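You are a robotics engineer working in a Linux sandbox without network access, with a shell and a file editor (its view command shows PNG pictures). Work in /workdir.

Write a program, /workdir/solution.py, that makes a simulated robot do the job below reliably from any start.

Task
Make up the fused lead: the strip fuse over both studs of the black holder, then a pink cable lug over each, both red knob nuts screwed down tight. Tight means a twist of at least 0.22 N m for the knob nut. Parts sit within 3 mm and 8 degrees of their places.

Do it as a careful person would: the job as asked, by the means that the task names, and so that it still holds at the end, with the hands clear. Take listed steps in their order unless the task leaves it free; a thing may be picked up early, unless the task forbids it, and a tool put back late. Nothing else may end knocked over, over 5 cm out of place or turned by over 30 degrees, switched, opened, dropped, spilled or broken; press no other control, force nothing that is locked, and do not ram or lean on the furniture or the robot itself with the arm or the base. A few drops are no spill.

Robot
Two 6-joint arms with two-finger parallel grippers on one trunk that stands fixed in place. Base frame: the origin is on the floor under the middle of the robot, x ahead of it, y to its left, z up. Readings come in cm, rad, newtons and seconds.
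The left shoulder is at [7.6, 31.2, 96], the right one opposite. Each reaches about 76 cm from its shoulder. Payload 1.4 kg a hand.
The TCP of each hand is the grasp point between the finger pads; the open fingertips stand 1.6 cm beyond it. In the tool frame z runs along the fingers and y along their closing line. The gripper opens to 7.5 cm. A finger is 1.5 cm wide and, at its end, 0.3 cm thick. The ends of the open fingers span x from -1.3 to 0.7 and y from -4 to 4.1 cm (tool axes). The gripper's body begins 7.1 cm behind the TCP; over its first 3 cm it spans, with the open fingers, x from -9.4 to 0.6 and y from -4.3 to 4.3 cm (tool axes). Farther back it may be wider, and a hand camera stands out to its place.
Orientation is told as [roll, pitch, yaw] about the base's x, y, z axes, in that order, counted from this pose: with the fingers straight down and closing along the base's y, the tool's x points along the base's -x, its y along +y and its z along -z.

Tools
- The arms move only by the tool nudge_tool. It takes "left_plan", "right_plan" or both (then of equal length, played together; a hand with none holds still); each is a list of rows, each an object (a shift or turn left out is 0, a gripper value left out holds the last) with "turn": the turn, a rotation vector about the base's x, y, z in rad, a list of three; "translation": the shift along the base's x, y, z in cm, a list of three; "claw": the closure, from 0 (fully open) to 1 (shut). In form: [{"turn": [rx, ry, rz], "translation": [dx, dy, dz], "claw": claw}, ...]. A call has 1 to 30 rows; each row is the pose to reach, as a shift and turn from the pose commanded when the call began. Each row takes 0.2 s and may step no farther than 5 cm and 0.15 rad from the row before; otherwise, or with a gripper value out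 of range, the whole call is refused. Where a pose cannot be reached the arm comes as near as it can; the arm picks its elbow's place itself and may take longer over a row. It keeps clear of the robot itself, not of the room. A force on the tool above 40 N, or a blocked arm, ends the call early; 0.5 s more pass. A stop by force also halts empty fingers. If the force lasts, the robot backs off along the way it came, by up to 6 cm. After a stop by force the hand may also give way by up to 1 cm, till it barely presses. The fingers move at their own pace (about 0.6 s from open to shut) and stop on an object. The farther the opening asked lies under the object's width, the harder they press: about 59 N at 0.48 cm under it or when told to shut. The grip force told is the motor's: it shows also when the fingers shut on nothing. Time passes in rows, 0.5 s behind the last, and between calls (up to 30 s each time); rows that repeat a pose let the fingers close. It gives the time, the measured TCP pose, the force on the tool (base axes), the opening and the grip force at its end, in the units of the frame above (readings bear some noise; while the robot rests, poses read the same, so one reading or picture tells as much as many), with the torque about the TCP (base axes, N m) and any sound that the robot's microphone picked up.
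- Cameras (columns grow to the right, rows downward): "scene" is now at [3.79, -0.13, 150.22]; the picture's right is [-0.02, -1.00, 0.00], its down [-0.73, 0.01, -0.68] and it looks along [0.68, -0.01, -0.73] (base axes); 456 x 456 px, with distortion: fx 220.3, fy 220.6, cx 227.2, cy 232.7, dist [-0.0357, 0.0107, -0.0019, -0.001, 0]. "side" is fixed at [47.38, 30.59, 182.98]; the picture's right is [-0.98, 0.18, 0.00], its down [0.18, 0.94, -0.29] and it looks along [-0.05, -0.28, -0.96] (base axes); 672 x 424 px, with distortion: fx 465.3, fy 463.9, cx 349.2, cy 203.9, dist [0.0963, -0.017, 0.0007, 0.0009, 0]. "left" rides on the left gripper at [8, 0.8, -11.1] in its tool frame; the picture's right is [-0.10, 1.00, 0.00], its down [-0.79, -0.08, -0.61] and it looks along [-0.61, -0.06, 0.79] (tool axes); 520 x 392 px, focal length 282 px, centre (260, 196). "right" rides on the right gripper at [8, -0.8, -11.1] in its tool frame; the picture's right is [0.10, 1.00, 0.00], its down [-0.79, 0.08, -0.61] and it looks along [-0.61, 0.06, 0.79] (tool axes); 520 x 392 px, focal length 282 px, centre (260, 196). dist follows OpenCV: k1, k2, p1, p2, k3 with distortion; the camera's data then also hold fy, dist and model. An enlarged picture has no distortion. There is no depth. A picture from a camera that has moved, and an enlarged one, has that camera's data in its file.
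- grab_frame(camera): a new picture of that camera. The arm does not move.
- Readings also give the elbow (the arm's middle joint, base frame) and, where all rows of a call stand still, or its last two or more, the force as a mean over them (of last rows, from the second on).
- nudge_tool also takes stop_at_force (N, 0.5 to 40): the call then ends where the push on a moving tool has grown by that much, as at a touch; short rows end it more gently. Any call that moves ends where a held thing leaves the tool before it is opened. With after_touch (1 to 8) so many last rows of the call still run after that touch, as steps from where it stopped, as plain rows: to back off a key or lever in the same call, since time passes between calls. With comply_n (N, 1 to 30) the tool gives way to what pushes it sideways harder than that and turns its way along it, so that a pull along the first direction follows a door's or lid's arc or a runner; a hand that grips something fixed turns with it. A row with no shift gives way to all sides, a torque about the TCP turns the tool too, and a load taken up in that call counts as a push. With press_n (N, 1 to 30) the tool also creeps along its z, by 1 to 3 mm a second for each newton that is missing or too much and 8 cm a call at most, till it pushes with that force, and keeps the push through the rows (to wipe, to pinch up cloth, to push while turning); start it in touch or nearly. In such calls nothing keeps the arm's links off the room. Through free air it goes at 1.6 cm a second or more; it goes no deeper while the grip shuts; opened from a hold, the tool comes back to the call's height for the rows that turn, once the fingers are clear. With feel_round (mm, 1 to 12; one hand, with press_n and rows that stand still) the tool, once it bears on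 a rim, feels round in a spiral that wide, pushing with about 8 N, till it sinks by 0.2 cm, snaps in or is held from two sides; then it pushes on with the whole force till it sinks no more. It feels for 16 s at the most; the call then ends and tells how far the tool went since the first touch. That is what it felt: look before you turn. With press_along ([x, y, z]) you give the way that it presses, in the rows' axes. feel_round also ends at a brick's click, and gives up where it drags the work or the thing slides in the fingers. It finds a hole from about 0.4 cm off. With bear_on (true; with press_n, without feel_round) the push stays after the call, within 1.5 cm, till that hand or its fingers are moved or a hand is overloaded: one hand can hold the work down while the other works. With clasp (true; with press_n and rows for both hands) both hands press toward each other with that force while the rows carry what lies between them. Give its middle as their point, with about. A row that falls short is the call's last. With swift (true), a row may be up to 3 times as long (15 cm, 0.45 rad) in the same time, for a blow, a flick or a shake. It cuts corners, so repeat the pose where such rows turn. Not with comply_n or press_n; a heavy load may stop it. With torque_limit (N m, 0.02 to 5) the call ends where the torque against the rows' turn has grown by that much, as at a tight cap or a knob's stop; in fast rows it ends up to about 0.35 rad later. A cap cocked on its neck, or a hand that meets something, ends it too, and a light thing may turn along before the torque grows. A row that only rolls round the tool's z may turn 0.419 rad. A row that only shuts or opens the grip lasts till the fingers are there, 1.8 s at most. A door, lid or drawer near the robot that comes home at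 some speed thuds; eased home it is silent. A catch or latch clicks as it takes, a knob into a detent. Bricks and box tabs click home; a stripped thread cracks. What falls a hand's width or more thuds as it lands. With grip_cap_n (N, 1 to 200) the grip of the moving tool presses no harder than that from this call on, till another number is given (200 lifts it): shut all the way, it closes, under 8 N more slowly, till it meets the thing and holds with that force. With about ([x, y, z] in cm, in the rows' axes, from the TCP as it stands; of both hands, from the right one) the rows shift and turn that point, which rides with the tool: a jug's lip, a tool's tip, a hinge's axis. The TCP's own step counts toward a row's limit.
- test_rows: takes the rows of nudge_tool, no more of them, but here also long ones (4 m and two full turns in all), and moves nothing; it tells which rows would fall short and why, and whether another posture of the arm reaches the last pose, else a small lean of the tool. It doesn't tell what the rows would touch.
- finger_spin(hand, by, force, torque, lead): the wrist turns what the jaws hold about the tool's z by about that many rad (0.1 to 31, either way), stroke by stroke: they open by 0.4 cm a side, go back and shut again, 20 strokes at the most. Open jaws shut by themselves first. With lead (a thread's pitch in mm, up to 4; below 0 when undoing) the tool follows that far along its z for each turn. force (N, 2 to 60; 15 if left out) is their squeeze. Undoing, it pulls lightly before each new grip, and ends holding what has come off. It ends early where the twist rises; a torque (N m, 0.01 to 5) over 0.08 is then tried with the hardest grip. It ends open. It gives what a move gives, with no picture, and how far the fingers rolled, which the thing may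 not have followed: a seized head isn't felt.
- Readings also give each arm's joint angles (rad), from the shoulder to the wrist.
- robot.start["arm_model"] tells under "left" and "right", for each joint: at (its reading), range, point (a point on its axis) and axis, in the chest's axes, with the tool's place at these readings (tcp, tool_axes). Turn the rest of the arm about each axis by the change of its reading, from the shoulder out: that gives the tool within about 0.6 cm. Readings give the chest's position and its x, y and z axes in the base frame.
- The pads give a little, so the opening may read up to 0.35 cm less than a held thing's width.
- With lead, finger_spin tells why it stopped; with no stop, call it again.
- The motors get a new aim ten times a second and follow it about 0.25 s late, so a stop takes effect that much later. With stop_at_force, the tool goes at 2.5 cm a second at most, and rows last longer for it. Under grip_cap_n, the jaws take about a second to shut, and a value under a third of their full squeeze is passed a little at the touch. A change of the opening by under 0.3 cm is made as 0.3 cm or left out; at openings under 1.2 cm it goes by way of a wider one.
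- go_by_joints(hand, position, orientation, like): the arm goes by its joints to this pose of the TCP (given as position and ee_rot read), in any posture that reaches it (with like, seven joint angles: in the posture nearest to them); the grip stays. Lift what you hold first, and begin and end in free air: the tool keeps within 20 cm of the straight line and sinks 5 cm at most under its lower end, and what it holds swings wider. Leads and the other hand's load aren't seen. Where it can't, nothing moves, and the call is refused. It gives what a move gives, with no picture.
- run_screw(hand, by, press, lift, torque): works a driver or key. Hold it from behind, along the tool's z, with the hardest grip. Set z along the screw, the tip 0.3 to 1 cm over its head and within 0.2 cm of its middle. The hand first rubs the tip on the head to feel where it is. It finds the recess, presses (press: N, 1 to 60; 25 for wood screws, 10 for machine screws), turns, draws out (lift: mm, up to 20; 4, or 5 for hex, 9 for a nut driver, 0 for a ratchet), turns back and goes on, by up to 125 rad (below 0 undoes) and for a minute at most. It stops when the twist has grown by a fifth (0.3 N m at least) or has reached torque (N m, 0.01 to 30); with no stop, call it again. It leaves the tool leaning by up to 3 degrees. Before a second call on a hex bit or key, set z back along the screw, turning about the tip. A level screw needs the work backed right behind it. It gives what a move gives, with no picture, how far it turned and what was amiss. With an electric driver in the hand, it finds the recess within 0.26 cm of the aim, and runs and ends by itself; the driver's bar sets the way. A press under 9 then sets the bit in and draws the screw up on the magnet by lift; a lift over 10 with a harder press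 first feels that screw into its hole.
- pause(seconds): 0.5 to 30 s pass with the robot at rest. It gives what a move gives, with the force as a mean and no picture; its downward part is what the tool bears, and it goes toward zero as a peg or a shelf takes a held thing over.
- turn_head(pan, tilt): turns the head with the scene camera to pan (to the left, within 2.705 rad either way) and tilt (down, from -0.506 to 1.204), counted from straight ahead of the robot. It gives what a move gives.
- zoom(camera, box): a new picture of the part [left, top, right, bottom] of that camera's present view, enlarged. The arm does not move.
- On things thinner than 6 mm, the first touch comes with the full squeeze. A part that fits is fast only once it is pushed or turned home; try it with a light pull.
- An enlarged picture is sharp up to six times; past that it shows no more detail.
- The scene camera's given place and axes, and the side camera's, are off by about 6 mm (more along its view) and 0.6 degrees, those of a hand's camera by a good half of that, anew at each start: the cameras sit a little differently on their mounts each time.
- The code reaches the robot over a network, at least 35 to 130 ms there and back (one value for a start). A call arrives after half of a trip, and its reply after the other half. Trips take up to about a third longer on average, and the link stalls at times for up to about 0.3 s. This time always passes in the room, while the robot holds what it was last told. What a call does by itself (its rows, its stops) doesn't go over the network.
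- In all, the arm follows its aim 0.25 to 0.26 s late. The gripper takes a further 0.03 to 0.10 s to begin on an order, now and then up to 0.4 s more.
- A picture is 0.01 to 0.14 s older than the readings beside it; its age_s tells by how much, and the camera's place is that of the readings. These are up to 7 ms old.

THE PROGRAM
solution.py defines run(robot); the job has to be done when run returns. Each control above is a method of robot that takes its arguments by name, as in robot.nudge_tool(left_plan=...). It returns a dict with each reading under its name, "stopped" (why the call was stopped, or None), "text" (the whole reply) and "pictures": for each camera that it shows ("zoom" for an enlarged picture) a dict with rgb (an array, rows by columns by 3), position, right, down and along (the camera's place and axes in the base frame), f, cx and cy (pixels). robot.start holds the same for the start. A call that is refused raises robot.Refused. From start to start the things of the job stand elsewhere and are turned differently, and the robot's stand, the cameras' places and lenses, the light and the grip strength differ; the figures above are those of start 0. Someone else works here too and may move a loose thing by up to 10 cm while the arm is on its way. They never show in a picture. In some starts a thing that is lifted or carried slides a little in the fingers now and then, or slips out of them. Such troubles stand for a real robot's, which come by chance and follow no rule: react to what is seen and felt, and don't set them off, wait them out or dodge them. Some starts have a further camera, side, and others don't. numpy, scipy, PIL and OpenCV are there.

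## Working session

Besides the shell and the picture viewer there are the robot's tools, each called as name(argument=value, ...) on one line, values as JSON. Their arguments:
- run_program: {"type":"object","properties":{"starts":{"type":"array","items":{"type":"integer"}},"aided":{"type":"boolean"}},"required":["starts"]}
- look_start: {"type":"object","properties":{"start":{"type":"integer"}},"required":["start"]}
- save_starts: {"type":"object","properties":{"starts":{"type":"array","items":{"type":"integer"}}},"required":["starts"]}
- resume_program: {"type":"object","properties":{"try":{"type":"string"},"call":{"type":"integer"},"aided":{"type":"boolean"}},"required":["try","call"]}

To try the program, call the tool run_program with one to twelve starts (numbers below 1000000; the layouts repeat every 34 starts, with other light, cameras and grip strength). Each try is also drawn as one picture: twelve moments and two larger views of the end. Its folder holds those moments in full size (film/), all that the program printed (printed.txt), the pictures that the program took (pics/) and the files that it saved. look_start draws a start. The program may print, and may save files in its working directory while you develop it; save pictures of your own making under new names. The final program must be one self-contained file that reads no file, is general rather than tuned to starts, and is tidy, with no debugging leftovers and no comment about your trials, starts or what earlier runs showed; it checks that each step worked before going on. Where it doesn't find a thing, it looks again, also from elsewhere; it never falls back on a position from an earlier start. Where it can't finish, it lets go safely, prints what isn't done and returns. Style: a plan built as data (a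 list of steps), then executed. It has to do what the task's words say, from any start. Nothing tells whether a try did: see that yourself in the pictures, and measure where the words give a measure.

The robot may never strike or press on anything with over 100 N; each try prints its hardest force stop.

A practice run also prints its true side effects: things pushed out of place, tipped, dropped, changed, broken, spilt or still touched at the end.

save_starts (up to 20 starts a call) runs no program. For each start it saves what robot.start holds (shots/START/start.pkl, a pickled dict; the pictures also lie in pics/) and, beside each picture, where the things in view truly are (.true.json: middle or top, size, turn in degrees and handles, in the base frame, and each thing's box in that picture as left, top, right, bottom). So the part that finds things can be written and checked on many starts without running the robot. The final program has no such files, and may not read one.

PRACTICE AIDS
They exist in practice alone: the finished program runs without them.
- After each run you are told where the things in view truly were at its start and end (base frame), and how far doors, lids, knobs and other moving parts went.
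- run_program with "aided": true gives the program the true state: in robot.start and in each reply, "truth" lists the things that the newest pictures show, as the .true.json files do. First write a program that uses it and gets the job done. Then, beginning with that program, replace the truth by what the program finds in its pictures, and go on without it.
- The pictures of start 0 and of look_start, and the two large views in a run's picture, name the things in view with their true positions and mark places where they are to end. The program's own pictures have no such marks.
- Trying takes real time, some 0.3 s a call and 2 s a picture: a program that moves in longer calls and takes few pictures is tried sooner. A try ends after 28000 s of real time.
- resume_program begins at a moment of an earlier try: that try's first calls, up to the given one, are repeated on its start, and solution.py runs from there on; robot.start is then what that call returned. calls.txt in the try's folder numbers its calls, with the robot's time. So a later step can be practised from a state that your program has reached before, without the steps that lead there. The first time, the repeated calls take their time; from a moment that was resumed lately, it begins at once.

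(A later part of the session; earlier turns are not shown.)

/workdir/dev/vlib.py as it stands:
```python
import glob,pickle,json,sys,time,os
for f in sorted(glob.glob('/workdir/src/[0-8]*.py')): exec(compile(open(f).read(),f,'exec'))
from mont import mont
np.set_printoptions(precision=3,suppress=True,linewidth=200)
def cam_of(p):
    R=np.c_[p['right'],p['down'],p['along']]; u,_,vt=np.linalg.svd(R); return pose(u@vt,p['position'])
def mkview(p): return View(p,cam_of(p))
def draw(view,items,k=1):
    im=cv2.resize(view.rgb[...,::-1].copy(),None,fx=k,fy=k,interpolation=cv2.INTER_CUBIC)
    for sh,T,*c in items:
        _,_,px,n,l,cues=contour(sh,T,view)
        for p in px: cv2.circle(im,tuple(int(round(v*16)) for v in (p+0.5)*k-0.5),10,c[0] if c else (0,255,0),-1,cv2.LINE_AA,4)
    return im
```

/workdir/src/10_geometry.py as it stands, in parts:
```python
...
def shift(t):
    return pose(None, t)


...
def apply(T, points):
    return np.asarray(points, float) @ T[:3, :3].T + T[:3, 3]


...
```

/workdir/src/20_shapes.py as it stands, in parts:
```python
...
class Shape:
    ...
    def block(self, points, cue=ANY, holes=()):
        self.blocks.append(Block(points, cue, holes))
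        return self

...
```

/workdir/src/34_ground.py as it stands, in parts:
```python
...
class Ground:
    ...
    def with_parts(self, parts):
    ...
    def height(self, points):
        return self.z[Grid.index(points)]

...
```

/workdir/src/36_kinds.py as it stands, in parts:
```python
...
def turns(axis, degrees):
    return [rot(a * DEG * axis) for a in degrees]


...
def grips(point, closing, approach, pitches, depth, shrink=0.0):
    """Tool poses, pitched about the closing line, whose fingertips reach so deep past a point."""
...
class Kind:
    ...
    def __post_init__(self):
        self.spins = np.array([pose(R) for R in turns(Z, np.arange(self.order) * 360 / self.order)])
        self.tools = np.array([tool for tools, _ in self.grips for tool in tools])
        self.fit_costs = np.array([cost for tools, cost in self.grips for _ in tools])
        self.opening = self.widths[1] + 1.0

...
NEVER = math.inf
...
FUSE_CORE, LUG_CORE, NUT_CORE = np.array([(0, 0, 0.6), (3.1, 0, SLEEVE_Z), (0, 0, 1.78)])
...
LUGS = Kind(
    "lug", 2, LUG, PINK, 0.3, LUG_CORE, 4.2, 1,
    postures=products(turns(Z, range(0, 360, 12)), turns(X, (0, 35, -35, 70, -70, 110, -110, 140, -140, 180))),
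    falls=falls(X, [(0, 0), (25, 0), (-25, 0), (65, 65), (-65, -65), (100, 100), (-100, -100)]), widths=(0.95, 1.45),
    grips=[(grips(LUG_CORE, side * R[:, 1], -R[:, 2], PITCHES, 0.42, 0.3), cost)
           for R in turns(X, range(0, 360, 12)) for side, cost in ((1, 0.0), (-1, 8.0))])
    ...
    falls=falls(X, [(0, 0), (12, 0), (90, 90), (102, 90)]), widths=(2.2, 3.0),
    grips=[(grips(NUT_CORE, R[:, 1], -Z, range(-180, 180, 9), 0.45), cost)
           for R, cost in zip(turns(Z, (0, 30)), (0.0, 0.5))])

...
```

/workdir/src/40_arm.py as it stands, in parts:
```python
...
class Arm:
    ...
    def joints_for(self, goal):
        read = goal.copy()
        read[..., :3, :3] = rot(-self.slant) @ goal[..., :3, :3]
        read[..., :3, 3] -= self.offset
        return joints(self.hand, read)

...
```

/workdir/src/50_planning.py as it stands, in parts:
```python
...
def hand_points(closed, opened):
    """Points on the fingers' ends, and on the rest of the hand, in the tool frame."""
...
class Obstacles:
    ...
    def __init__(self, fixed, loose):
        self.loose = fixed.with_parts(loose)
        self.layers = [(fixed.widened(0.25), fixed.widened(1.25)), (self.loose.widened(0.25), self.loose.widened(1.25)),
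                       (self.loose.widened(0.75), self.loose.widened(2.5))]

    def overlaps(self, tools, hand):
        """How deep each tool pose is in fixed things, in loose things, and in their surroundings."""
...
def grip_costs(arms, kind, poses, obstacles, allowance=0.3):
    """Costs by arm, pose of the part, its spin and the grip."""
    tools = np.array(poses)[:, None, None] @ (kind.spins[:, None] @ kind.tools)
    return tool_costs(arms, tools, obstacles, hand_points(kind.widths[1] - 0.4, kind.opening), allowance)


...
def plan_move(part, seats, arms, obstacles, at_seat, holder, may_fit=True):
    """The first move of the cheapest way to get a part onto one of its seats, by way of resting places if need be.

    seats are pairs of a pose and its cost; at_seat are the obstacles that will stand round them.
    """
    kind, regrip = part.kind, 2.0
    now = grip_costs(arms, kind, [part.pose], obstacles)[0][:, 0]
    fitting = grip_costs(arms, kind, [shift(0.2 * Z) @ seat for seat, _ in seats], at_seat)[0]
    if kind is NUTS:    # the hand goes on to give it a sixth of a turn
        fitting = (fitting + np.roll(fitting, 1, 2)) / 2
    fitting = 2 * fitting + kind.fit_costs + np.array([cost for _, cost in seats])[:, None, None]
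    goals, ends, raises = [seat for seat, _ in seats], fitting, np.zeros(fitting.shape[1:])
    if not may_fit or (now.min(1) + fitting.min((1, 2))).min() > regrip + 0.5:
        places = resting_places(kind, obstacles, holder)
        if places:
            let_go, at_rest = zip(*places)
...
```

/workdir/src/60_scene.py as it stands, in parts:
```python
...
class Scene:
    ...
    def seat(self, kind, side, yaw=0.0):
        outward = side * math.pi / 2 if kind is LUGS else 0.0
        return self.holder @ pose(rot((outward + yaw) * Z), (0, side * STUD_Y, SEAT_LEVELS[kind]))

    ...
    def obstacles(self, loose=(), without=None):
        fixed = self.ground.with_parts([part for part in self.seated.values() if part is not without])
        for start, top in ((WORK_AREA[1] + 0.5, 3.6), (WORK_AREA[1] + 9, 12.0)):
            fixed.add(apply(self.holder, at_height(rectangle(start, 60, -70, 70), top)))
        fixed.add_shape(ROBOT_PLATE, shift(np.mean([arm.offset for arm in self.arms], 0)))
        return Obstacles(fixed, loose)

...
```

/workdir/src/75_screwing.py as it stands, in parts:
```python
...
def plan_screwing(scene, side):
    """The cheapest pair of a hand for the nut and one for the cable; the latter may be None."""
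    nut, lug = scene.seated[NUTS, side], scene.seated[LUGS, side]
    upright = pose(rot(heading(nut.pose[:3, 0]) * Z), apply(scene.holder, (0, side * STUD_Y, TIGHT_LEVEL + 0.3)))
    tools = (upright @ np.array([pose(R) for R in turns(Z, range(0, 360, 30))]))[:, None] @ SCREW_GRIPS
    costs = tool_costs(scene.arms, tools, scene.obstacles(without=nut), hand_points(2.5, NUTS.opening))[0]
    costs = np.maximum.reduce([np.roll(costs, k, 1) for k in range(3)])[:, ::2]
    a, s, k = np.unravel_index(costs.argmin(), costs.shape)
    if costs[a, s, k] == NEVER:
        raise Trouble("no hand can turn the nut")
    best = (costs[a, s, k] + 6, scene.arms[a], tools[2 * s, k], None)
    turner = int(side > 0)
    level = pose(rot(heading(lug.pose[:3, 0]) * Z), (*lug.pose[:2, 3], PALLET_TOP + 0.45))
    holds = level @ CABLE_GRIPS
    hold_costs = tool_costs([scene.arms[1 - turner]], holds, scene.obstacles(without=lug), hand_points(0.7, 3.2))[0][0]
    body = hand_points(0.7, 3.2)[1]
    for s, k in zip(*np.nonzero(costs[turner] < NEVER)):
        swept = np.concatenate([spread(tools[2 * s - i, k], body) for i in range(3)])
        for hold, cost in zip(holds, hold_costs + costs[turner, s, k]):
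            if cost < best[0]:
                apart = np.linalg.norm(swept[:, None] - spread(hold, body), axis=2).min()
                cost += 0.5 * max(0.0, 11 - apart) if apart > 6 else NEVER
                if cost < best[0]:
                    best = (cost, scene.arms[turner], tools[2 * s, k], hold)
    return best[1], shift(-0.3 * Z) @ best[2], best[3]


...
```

```bash
cd /workdir && python3 - <<'EOF'
p='src/75_screwing.py'; s=open(p).read()
s=s.replace("cost += 0.5 * max(0.0, 11 - apart) if apart > 6 else NEVER","cost += 0.4 * max(0.0, 6 - apart) if apart > 3 else NEVER")
open(p,'w').write(s)
p='src/36_kinds.py'; s=open(p).read()
s=s.replace('''    grips=[(grips(NUT_CORE, R[:, 1], -Z, range(-180, 180, 9), 0.45), cost)
           for R, cost in zip(turns(Z, (0, 30)), (0.0, 0.5))])''','''    grips=[(grips(NUT_CORE, R[:, 1], -Z, [pitch], 0.45), cost if abs(pitch) < 40 else NEVER)
           for R, cost in zip(turns(Z, (0, 30)), (0.0, 0.5)) for pitch in range(-180, 180, 9)])''')
open(p,'w').write(s)
EOF
cat > /tmp/a.py <<'EOF'
import sys; sys.argv=['x','73']
try: exec(open('/workdir/dev/t5.py').read())
except Exception as e: print(e)
ob=sc.obstacles([])
for p in sc.loose:
    c,r=grip_costs(sc.arms,p.kind,[p.pose],ob); print(p.kind.name,p.core,np.isfinite(c).sum(),c.min())
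S=shift(.2*Z)@sc.seat(LUGS,1); f=grip_costs(sc.arms,LUGS,[S],ob); print(f[0].min(), np.isfinite(f[0]).sum())
T=S@LUGS.tools[4]; print(T,ob.overlaps(T[None],hand_points(1.05,2.45)),sc.arms[1].joints_for(T))
e,r=hand_points(1.05,2.45); print(ob.layers[0][0].height(apply(T,e))-apply(T,e)[:,2])
EOF
python3 /tmp/a.py | tail -20
```

```text
== 73 [42. -8.]
  lug 1 | nut [37. 11.] t1 left lean1/side-0/cam/room0.72 -> [ 28. -12.] tilt0 lean0/side0/body/room0.42 c2.5 0.6s
no lug is to be seen within reach
lug [ 23.063 -14.67   78.878] 0 inf
nut [ 27.609 -11.569  81.18 ] 113 0.057361205545911974
nut [29.829  0.219 81.188] 118 0.07073781132193646
inf 0
[[ 0.005 -1.    -0.    41.563]
 [-1.    -0.005  0.    -1.355]
 [-0.     0.    -1.    83.842]
 [ 0.     0.     0.     1.   ]] [array([0.879]), array([0.879]), array([0.88])] [0.729 0.973 0.956 1.212 0.001 0.847]
[ 0.879  0.879  0.879  0.879  0.879  0.879  0.878  0.878 -0.364 -0.364 -0.365 -0.365 -0.365 -0.365 -0.366 -0.366 -1.604 -1.894 -3.094 -3.384 -1.896 -1.605 -3.386 -3.095 -1.605 -1.895 -3.095 -3.385
 -1.896 -1.606 -3.386 -3.096 -3.274 -3.274 -5.521 -5.52  -3.275 -3.275 -5.522 -5.522]
```

```bash
cd /workdir && python3 - <<'EOF'
p='src/50_planning.py'; s=open(p).read()
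s=s.replace('''    now = grip_costs(arms, kind, [part.pose], obstacles)[0][:, 0]
''','''    body = apply(part.pose, kind.body)
    lying = shift(np.clip((obstacles.fixed.height(body) - body[:, 2]).max(), 0, 1.4) * Z) @ part.pose
    now = np.minimum(grip_costs(arms, kind, [lying], obstacles)[0], 12 + grip_costs(arms, kind, [lying], obstacles, 1.5)[0])[:, 0]
''').replace("        self.loose = fixed.with_parts(loose)\n","        self.fixed, self.loose = fixed, fixed.with_parts(loose)\n")
open(p,'w').write(s)
p='src/36_kinds.py'; s=open(p).read()
s=s.replace("        self.opening =","        self.body = next(block.points for block in self.shape.blocks if block.cue == self.cue)\n        self.opening =")
open(p,'w').write(s)
EOF
python3 dev/t5.py 73 74 78 80 82 84 100 101
```

```text
== 73 [42. -8.]
  lug 1 | nut [37. 11.] t1 left lean1/side-0/cam/room0.72 -> [ 28. -12.] tilt0 lean0/side0/body/room0.42 c2.5 0.4s
  lug -1 | lug [ 23. -15.] t36 right lean33/side24/body/room0.22 -> FIT tilt0 lean23/side-12/body/room0.35 c2.5 0.0s
  screw 1 right lean32 hold lean36 x[ 0.  -0.8] 0.3s
  screw -1 left lean36 hold lean36 x[-0.   0.8] 0.1s
== 74 [38. -8.]
  fuse 0 | lug [ 22. -13.] t6 right lean6/side-1/body/room0.82 -> [ 30. -20.] tilt0 lean0/side0/body/room0.78 c2.4 0.3s
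  lug 1 | nut [34.  4.] t2 right lean2/side1/body/room0.55 -> [ 30. -28.] tilt0 lean0/side0/body/room0.78 c2.4 0.4s
  screw 1 right lean32 hold lean36 x[-0.  -0.8] 0.3s
  screw -1 left lean36 hold lean45 x[-0.  -0.7] 0.1s
== 78 [38. -3.]Traceback (most recent call last):
  File "/workdir/dev/t5.py", line 27, in <module>
    t0=time.time(); m,_=job.next_move(*args); p=m.part
                        ~~~~~~~~~~~~~^^^^^^^
  File "/workdir/src/80_job.py", line 48, in next_move
    raise Trouble(f"no {kind.name} is to be seen within reach")
vlib.Trouble: no nut is to be seen within reach
```

```bash
cd /workdir && cat mk.sh && wc -l src/* dev/*
```

```text
#!/bin/sh
# usage: mk.sh [dev files...]  -> solution.py
cd /workdir; cat src/[0-8]*.py "$@" > solution.py
     13 src/00_head.py
     82 src/10_geometry.py
    106 src/20_shapes.py
     96 src/25_parts.py
    149 src/30_vision.py
    171 src/32_finding.py
     63 src/34_ground.py
     82 src/36_kinds.py
    257 src/40_arm.py
    138 src/50_planning.py
    176 src/60_scene.py
    138 src/70_handling.py
    106 src/75_screwing.py
    121 src/80_job.py
     95 dev/base.py
     15 dev/c1.py
     22 dev/c2.py
     49 dev/c3.py
      9 dev/c4.py
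     15 dev/c5.py
     40 dev/dbg.py
     25 dev/e1.py
     26 dev/e2.py
     37 dev/e3.py
     28 dev/e4.py
     28 dev/e5.py
     19 dev/kin0.py
     12 dev/lay.py
     15 dev/lay2.py
    964 dev/m1.png
   7647 dev/m2.png
     14 dev/mont.py
     15 dev/s1.py
     83 dev/shapes_p.py
     18 dev/t1.py
     13 dev/t2.py
     19 dev/t3.py
     31 dev/t4.py
     34 dev/t5.py
     13 dev/vlib.py
     62 dev/x1.py
     24 dev/x2.py
     10 dev/x3.py
     26 dev/x4.py
     36 dev/x5.py
     25 dev/x6.py
     36 dev/x7.py
  11203 total
```

```bash
cd /workdir && cat src/00_head* src/10_geometry* src/20_shapes* src/25_parts* src/30_vision*
```

```text
"""Makes up the fused lead: strip fuse, two cable lugs, two knob nuts.

Lengths are in cm, angles in rad; poses are 4 x 4 matrices in the base frame.
"""
import itertools
import math
from dataclasses import dataclass, field

import cv2
import numpy as np
from scipy.spatial import ConvexHull
from scipy.spatial.transform import Rotation

# ---------------------------------------------------------------- geometry

X, Y, Z = np.eye(3)
DEG = math.pi / 180


def unit(v):
    v = np.asarray(v, float)
    return v / np.maximum(np.linalg.norm(v, axis=-1, keepdims=True), 1e-12)


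def norm(v):
    return float(np.linalg.norm(v))


def wrap(angle, period=2 * math.pi):
    return (angle + period / 2) % period - period / 2


def angle_between(a, b):
    return math.acos(max(-1.0, min(1.0, float(unit(a) @ unit(b)))))


def rot(vector):
    """Rotation matrix of a rotation vector."""
    return cv2.Rodrigues(np.asarray(vector, float))[0]


def rotvec(R):
    return Rotation.from_matrix(R[:3, :3]).as_rotvec()


def pose(R=None, t=(0, 0, 0)):
    T = np.eye(4)
    if R is not None:
        T[:3, :3] = R
    T[:3, 3] = t
    return T


def shift(t):
    return pose(None, t)


def turn(vector, about=(0, 0, 0)):
    """The motion that turns by a rotation vector about a point."""
    R = rot(vector)
    return pose(R, np.asarray(about) - R @ about)


def inv(T):
    return pose(T[:3, :3].T, -T[:3, :3].T @ T[:3, 3])


def apply(T, points):
    return np.asarray(points, float) @ T[:3, :3].T + T[:3, 3]


def blend(A, B, share):
    """The pose so far along the straight way from A to B."""
    w = rotvec(B[:3, :3] @ A[:3, :3].T)
    return pose(rot(w * share) @ A[:3, :3], A[:3, 3] + (B[:3, 3] - A[:3, 3]) * share)


def gap_between(A, B):
    """Distance and angle between two poses."""
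    return norm(A[:3, 3] - B[:3, 3]), norm(rotvec(A[:3, :3] @ B[:3, :3].T))


def heading(v):
    return math.atan2(v[1], v[0])


def tilt_of(T):
    return angle_between(T[:3, 2], Z)


def swing(a, b):
    """The shortest rotation vector that takes direction a to b."""
    return unit(np.cross(a, b)) * angle_between(a, b)


# ---------------------------------------------------------------- shapes

ANY, RED, PINK, WARM, DARK, LIGHT = range(6)    # what tells a surface from its background


class Block:
    """A convex solid that hides what is behind it, with holes along its z."""

    INSET = 0.03

    def __init__(self, points, cue, holes):
        self.points = np.asarray(points, float).reshape(-1, 3)
        planes = ConvexHull(self.points).equations
        self.planes = planes[np.unique(planes.round(4), axis=0, return_index=True)[1]]
        self.cue, self.holes = cue, holes

    def hides(self, points, eye):
        normals, offsets = self.planes[:, :3], self.planes[:, 3] + self.INSET
        rays = eye - points
        height, rate = points @ normals.T + offsets, rays @ normals.T
        t = -height / np.where(np.abs(rate) < 1e-9, 1e-9, rate)
        enter = np.where(rate < 0, t, 0).max(1).clip(0)
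        leave = np.where(rate >= 0, t, 1).min(1).clip(None, 1)
        hidden = enter < leave
        for x, y, radius in self.holes:
            through = [np.hypot(*(points[:, :2] + rays[:, :2] * s[:, None] - (x, y)).T) < radius + self.INSET
                       for s in (enter, leave)]
            hidden &= ~(through[0] & through[1])
        return hidden


class Shape:
    """The edges of a thing, as samples with the normals of the two faces that meet there."""

    def __init__(self):
        self.samples = np.zeros((0, 15))
        self.blocks = []

    def edges(self, rings, cue=ANY, hole=False, creases=True, step=0.2, skip=()):
        """Adds the surface that joins the rings; skip names rings whose edges do not show."""
        rings = np.asarray(rings, float)
        ahead = np.roll(rings, -1, 1)
        side = unit(np.cross(ahead[1:] - rings[:-1], rings[1:] - ahead[:-1]))
        if np.sum(side[0] * (rings[0] - rings[0].mean(0))) * (-1 if hole else 1) < 0:
            side = -side
        cap = np.broadcast_to(unit(np.cross(rings[0], ahead[0]).sum(0)), rings[:1].shape)
        cap = cap * np.sign(cap[0, 0] @ (rings[-1].mean(0) - rings[0].mean(0)))
        faces = np.concatenate([-cap, side, cap])
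        shown = [i for i in range(len(rings)) if i not in skip]
        lines = np.concatenate([
            np.concatenate([rings, ahead, faces[:-1], faces[1:]], -1)[shown].reshape(-1, 12),
            np.concatenate([rings[:-1], rings[1:], np.roll(side, 1, 1), side], -1).reshape(-1, 12)])
        rows = []
        for a, b, n1, n2 in lines.reshape(-1, 4, 3):
            count = max(1, round(norm(b - a) / step))
            crease = creases and n1 @ n2 < 0.6
            rows += [[*(a + (b - a) * (i + 0.5) / count), *((b - a) / count), *n1, *n2, crease, cue, hole]
                     for i in range(count)]
        self.samples = np.concatenate([self.samples, rows])
        return self

    def block(self, points, cue=ANY, holes=()):
        self.blocks.append(Block(points, cue, holes))
        return self

    def solid(self, rings, cue=ANY, holes=(), **how):
        return self.edges(rings, cue, **how).block(rings, cue, holes)

    @property
    def corners(self):
        return np.concatenate([block.points for block in self.blocks if block.cue != ANY])

    def hides(self, T, points, eye):
        back = inv(T)
        points, eye = apply(back, points), apply(back, eye)
        hidden = np.zeros(len(points), bool)
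        for block in self.blocks:
            hidden |= block.hides(points, eye)
        return hidden


def circle(radius, x=0.0, y=0.0, n=32):
    a = np.arange(n) * 2 * math.pi / n
    return np.c_[x + radius * np.cos(a), y + radius * np.sin(a)]


def rectangle(x0, x1, y0, y1, corner=0.0):
    if not corner:
        return np.array([(x1, y1), (x0, y1), (x0, y0), (x1, y0)], float)
    middles = rectangle(x0 + corner, x1 - corner, y0 + corner, y1 - corner)
    return np.array([m + corner * np.array([math.cos(a), math.sin(a)]) for k, m in enumerate(middles)
                     for a in (k + np.linspace(0, 1, 5)) * math.pi / 2])


def at_height(outline, z):
    return np.c_[outline, np.full(len(outline), z)]


def prism(outline, z0, z1):
    return np.array([at_height(outline, z0), at_height(outline, z1)])


def lathe(profile, x=0.0, y=0.0, n=32):
    return np.array([at_height(circle(r, x, y, n), z) for r, z in profile])


# ---------------------------------------------------------------- the things of the job

STUD_Y, STUD_RADIUS, STUD_TOP, PAD_TOP = 3.05, 0.386, 3.87, 2.25
FRAME = (3.41, 8.54, 0.77)           # half widths and height of the wooden frame round the holder
HOLE_RADIUS = 0.46
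FUSE_TAB, FUSE_BODY = 0.136, (1.15, 1.39, -0.115, 1.17)
LUG_RING, LUG_TAB = 1.0, 0.25
SLEEVE_RADIUS, SLEEVE_SPAN, SLEEVE_Z = 0.66, (1.61, 4.57), 0.64
CABLE_RADIUS, CABLE_LENGTH = 0.46, 16.5
KNOB_RADIUS, KNOB_LOBE, KNOB_SPAN, BUSH_RADIUS = 1.31, 0.066, (1.16, 2.4), 0.787


def holder_shape():
    """Origin on the pallet between the studs, y along the holder."""
    shape = Shape()
    shape.solid(prism(rectangle(-FRAME[0], FRAME[0], -FRAME[1], FRAME[1]), 0, FRAME[2]), WARM, step=0.4)
    shape.edges(prism(rectangle(-2.22, 2.22, -7.3, 7.3), 0, FRAME[2]), hole=True, step=0.4, skip=(0,))
    body = [at_height(rectangle(d - 2.25, 2.25 - d, d - 7.3, 7.3 - d), z)
            for d, z in ((0, 0), (0, 1.4), (0.225, 1.925), (0.75, 2.15))]
    shape.solid(body, DARK, creases=False, step=0.4)
    stud = [(STUD_RADIUS, PAD_TOP), (STUD_RADIUS, STUD_TOP - 0.14), (STUD_RADIUS - 0.14, STUD_TOP)]
    for side in (-1, 1):
        shape.solid(lathe([(1.094, 2.15), (1.094, PAD_TOP)], 0, side * STUD_Y), WARM, creases=False)
        shape.solid(lathe(stud, 0, side * STUD_Y, 24), WARM, creases=False, skip=(0,))
        shape.solid(prism(rectangle(-1.3, 1.3, *sorted([side * 4.73, side * 7.25])), 2.15, 2.44),
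                    DARK, creases=False, step=0.4, skip=(0,))
    return shape


def fuse_shape():
    """Origin in the middle of the strip's underside, y along the strip."""
    shape, holes = Shape(), [(0, side * STUD_Y, HOLE_RADIUS) for side in (-1, 1)]
    shape.solid(prism(rectangle(-1.09, 1.09, -4.2, 4.2, 0.53), 0, FUSE_TAB), WARM, holes, creases=False)
    for x, y, radius in holes:
        shape.edges(prism(circle(radius, x, y, 24), 0, FUSE_TAB), WARM, hole=True, creases=False)
    wide, long, low, high = FUSE_BODY
    body = [at_height(rectangle(d - wide, wide - d, d - long, long - d), z)
            for d, z in ((0, low), (0, high - 0.1), (0.1, high))]
    return shape.solid(body, LIGHT, creases=False)


def along_lug(profile, n=32):
    return lathe(profile, n=n)[..., [2, 0, 1]] + SLEEVE_Z * Z


def lug_shape():
    """Origin in the middle of the ring's underside, x toward the cable."""
    shape, (start, end), neck = Shape(), SLEEVE_SPAN, 0.65
    opening = math.asin(neck / LUG_RING)
    arc = np.linspace(opening, 2 * math.pi - opening, 28)
    outline = np.r_[LUG_RING * np.c_[np.cos(arc), np.sin(arc)], [(start + 0.1, -neck), (start + 0.1, neck)]]
    shape.edges(prism(outline, 0, LUG_TAB), WARM, creases=False)
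    shape.edges(prism(circle(HOLE_RADIUS, n=24), 0, LUG_TAB), WARM, hole=True, creases=False)
    shape.block(prism(circle(LUG_RING), 0, LUG_TAB), WARM, [(0, 0, HOLE_RADIUS)])
    shape.block(prism(rectangle(0.6, start + 0.1, -neck, neck), 0, LUG_TAB), WARM)
    sleeve = [(0.5, start), (SLEEVE_RADIUS, start + 0.36), (SLEEVE_RADIUS, end - 0.36), (0.5, end)]
    shape.solid(along_lug(sleeve), PINK, creases=False)
    return shape.block(along_lug([(CABLE_RADIUS, end), (CABLE_RADIUS, end + 3)], 12))


def nut_shape():
    """Origin in the middle of the bush's underside, x toward a lobe of the knob."""
    shape, (low, high) = Shape(), KNOB_SPAN
    outline = circle(1, n=60) * (KNOB_RADIUS + KNOB_LOBE * np.cos(np.arange(60) * math.pi / 5))[:, None]
    shape.edges(prism(outline, low, high), RED).block(prism(outline[::5] * 0.99, low, high), RED)
    shape.solid(lathe([(BUSH_RADIUS - 0.06, 0), (BUSH_RADIUS, 0.06), (BUSH_RADIUS, low)]),
                WARM, creases=False, skip=(2,))
    shape.edges(prism(circle(0.425, n=24), 0, low), hole=True, skip=(1,))
    return shape.edges(prism(circle(0.625, n=24), high - 0.3, high), hole=True, skip=(0,))


FINGER_FRONT, FINGER_TIP = 0.56, 1.64
FINGER_SECTIONS = (    # z, back edge, inner face, outer face
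    (FINGER_TIP, -0.5, 0, 0.277), (0.4, -1.69, 0, 0.5), (-1.09, -2.99, 0.08, 0.766),
    (-3.0, -5.09, 0.276, 1.566), (-4.9, -9.0, 0.6, 2.4))


def finger_rings(side, gap):
    return [at_height(rectangle(back, FINGER_FRONT, *sorted(side * (gap / 2 + np.array(faces)))), z)
            for z, back, *faces in FINGER_SECTIONS]


def fingers_shape(gap):
    """Both fingers in the tool frame; only their ends give edges."""
    shape = Shape()
    for side in (-1, 1):
        rings = finger_rings(side, gap)
        shape.edges(rings[:4], DARK, creases=False, step=0.25, skip=(1, 2, 3))
        for pair in zip(rings, rings[1:]):
            shape.block(pair)
    return shape.block(prism(rectangle(-9.4, FINGER_FRONT, -5.5, 5.5), -10, -7.1))


HOLDER, FUSE, LUG, NUT = holder_shape(), fuse_shape(), lug_shape(), nut_shape()


# ---------------------------------------------------------------- fitting shapes to pictures

def band(value, low, high, soft):
    return np.clip(np.minimum(value - low, high - value) / soft + 0.5, 0, 1)


def tints(rgb):
    """For each cue, how surely each pixel has that colour."""
    hue, vivid, bright = cv2.split(cv2.cvtColor(rgb, cv2.COLOR_RGB2HSV))
    hue, bright = wrap(hue, 360), bright / float(np.clip(np.percentile(bright, 80), 0.05, 0.66))
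    lit, light = band(bright, 0.18, 99, 0.1), band(vivid, -1, 0.3, 0.06) * band(bright, 1.3, 99, 0.2)
    return {RED: band(hue, -20, 11, 4) * band(vivid, 0.42, 2, 0.1) * lit,
            PINK: band(hue, -85, -22, 6) * band(vivid, 0.27, 2, 0.08) * lit,
            WARM: np.maximum(band(hue, 13, 60, 4) * band(vivid, 0.27, 2, 0.08) * lit, 0.7 * light),
            DARK: band(bright, -1, 0.55, 0.5) * band(vivid, -1, 0.5, 0.1),
            LIGHT: light * band(vivid, -1, 0.2, 0.06)}


class View:
    """A picture without distortion, and the pose of its camera."""

    def __init__(self, picture, camera):
        self.camera = camera
        self.f, self.middle = picture["f"], np.array([picture["cx"], picture["cy"]]) - 0.5
        self.rgb = np.asarray(picture["rgb"], np.uint8)
        self.size = np.array(self.rgb.shape[1::-1])
        smooth = cv2.GaussianBlur(self.rgb.astype(np.float32) / 255, (0, 0), 0.8)
        self.lab, self.tints = cv2.cvtColor(smooth, cv2.COLOR_RGB2Lab), tints(smooth)
        self.cover = []    # (shape, pose) of what may hide other things

    @property
    def eye(self):
        return self.camera[:3, 3]

    def project(self, points):
        local = (np.asarray(points, float) - self.eye) @ self.camera[:3, :3]
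        return self.middle + self.f * local[..., :2] / np.maximum(local[..., 2:], 0.1)

    def ray(self, pixels):
        flat = (np.asarray(pixels, float) - self.middle) / self.f
        return unit(np.concatenate([flat, np.ones_like(flat[..., :1])], -1) @ self.camera[:3, :3].T)

    def on_level(self, pixels, z):
        ray = self.ray(pixels)
        return self.eye + ray * ((z - self.eye[2]) / np.minimum(ray[..., 2:], -0.02))

    def scale(self, point):
        """Pixels for each cm at a point."""
        return self.f / max(1.0, (point - self.eye) @ self.camera[:3, 2])

    def inside(self, pixels, border=3):
        return np.all((pixels > border) & (pixels < self.size - border), -1)

    def paint(self, shape, T, canvas, place=lambda pixels: pixels):
        """Fills the outline of each block with 1 + its cue, the nearest last."""
        solids = [(apply(T, block.points), block.cue) for block in shape.blocks]
        for points, cue in sorted(solids, key=lambda solid: -norm(solid[0].mean(0) - self.eye)):
            outline = np.clip(place(self.project(points)) * 16, -1e6, 1e6).astype(np.int32)
            cv2.fillConvexPoly(canvas, cv2.convexHull(outline), 1 + cue, shift=4)
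        return canvas


def sample(image, pixels):
    return cv2.remap(image, pixels.astype(np.float32), None, cv2.INTER_LINEAR, borderMode=cv2.BORDER_REPLICATE)


# The change of L, a and b on going from the background into a surface.
CUES = np.array([(0, 0, 0), (0, 0.9, 0.4), (0, 0.9, -0.4), (0, 0.2, 1.0), (-0.7, 0, 0), (0.7, 0, 0)])


def contour(shape, T, view):
    """The samples that show: indices, points, pixels, outward normals, lengths in pixels, cues."""
    s = shape.samples
    sight = apply(inv(T), view.eye) - s[:, :3]
    first, second = np.sum(sight * s[:, 6:9], 1) > 0, np.sum(sight * s[:, 9:12], 1) > 0
    rim = first != second
    index = np.flatnonzero(rim | (first & second & (s[:, 12] > 0)))
    points = apply(T, s[index, :3])
    shown = view.inside(view.project(points))
    for other, where in [(shape, T)] + view.cover:
        shown[shown] = ~other.hides(where, points[shown], view.eye)
    index, points = index[shown], points[shown]
    s, pixels = s[index], view.project(points)
    along = view.project(points + s[:, 3:6] @ T[:3, :3].T) - pixels
    normals = unit(along) @ np.array([[0, 1], [-1, 0]])
    out = view.project(points + 0.01 * (s[:, 6:9] + s[:, 9:12]) @ T[:3, :3].T) - pixels
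    normals *= np.where(np.sum(out * normals, 1) < 0, -1, 1)[:, None]
    cues = np.where(rim[index], s[:, 13], ANY).astype(int)
    return index, points, pixels, normals, np.linalg.norm(along, axis=1), cues


def find_edges(view, pixels, normals, cues, spread):
    """For each sample the offset of the likeliest edge along its normal, and the trust in it."""
    step = max(0.5, spread / 4)
    offsets = np.arange(-12, 13) * step
    lab = sample(view.lab, pixels[:, None] + offsets[None, :, None] * normals[:, None])
    change = (lab[:, :-2] - lab[:, 2:]) / min(1.0, step) ** 0.7
    any_change = np.linalg.norm(change * (0.6, 1, 1), axis=2)
    cued = np.sum(change * CUES[cues][:, None], 2).clip(0)
    trust_any = np.array([0.7, 0.15, 0.15, 0.6, 0.4, 0.6])[cues][:, None]
    strength = np.maximum(any_change * trust_any, cued)
    mid, before, after = strength[:, 1:-1], strength[:, :-2], strength[:, 2:]
    peak = (mid > before) & (mid >= after)
    where = offsets[2:-2] + step * np.where(peak, 0.5 * (after - before) / (2 * mid - before - after + 1e-6), 0)
    score = peak * mid ** 2 / (mid ** 2 + 16) * (mid / (mid + 15) + 0.5) / 1.2 * np.exp(-0.5 * (where / spread) ** 2)
    best = score.argmax(1)[:, None]
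    return np.take_along_axis(where, best, 1)[:, 0], np.take_along_axis(score, best, 1)[:, 0]


@dataclass
class Fit:
    pose: np.ndarray
    match: float    # the share of the visible outline that lies on edges of the picture
    shown: float    # the length of the visible outline, cm


def fit_shape(shape, start, views, reach=0.4, play=(1, 1, 1, 0.3, 0.3, 0.3), prior=None):
    """Moves a shape till its edges lie on those of the pictures.

    reach is how far off the start may be; play says how far the shape is likely to be
    shifted along and turned about the base's axes from the prior pose.
    """
    T, prior = start.copy(), start if prior is None else prior
    stiffness = 1 / np.square(play)
    spreads = [reach]
    while spreads[-1] * max(v.scale(T[:3, 3]) for v in views) > 1.5:
        spreads.append(spreads[-1] * 0.78)
    for spread in spreads + spreads[-1:] * 3:
        away = np.r_[T[:3, 3] - prior[:3, 3], rotvec(T[:3, :3] @ prior[:3, :3].T)]
        H, g, matched, shown = np.diag(stiffness), -stiffness * away, 0.0, 1e-6
        for view in views:
            _, points, pixels, normals, lengths, cues = contour(shape, T, view)
            if len(points) < 4:
                continue
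            scale = view.scale(T[:3, 3])
            sigma = max(1.5, spread * scale)
            offsets, trust = find_edges(view, pixels, normals, cues, sigma)
            local = (points - view.eye) @ view.camera[:3, :3]
            push = np.c_[normals, -np.sum(normals * local[:, :2], 1) / local[:, 2]] * view.f / local[:, 2:]
            push = push @ view.camera[:3, :3].T
            J = np.c_[push, np.cross(points - T[:3, 3], push)]
            weight = trust * lengths / (3 * sigma ** 2)
            H, g = H + (J.T * weight) @ J, g + (J.T * weight) @ offsets
            matched, shown = matched + trust @ lengths / scale, shown + lengths.sum() / scale
        step = np.linalg.solve(H, g)
        T = shift(step[:3]) @ turn(step[3:], T[:3, 3]) @ T
    return Fit(T, matched / shown, shown)
```

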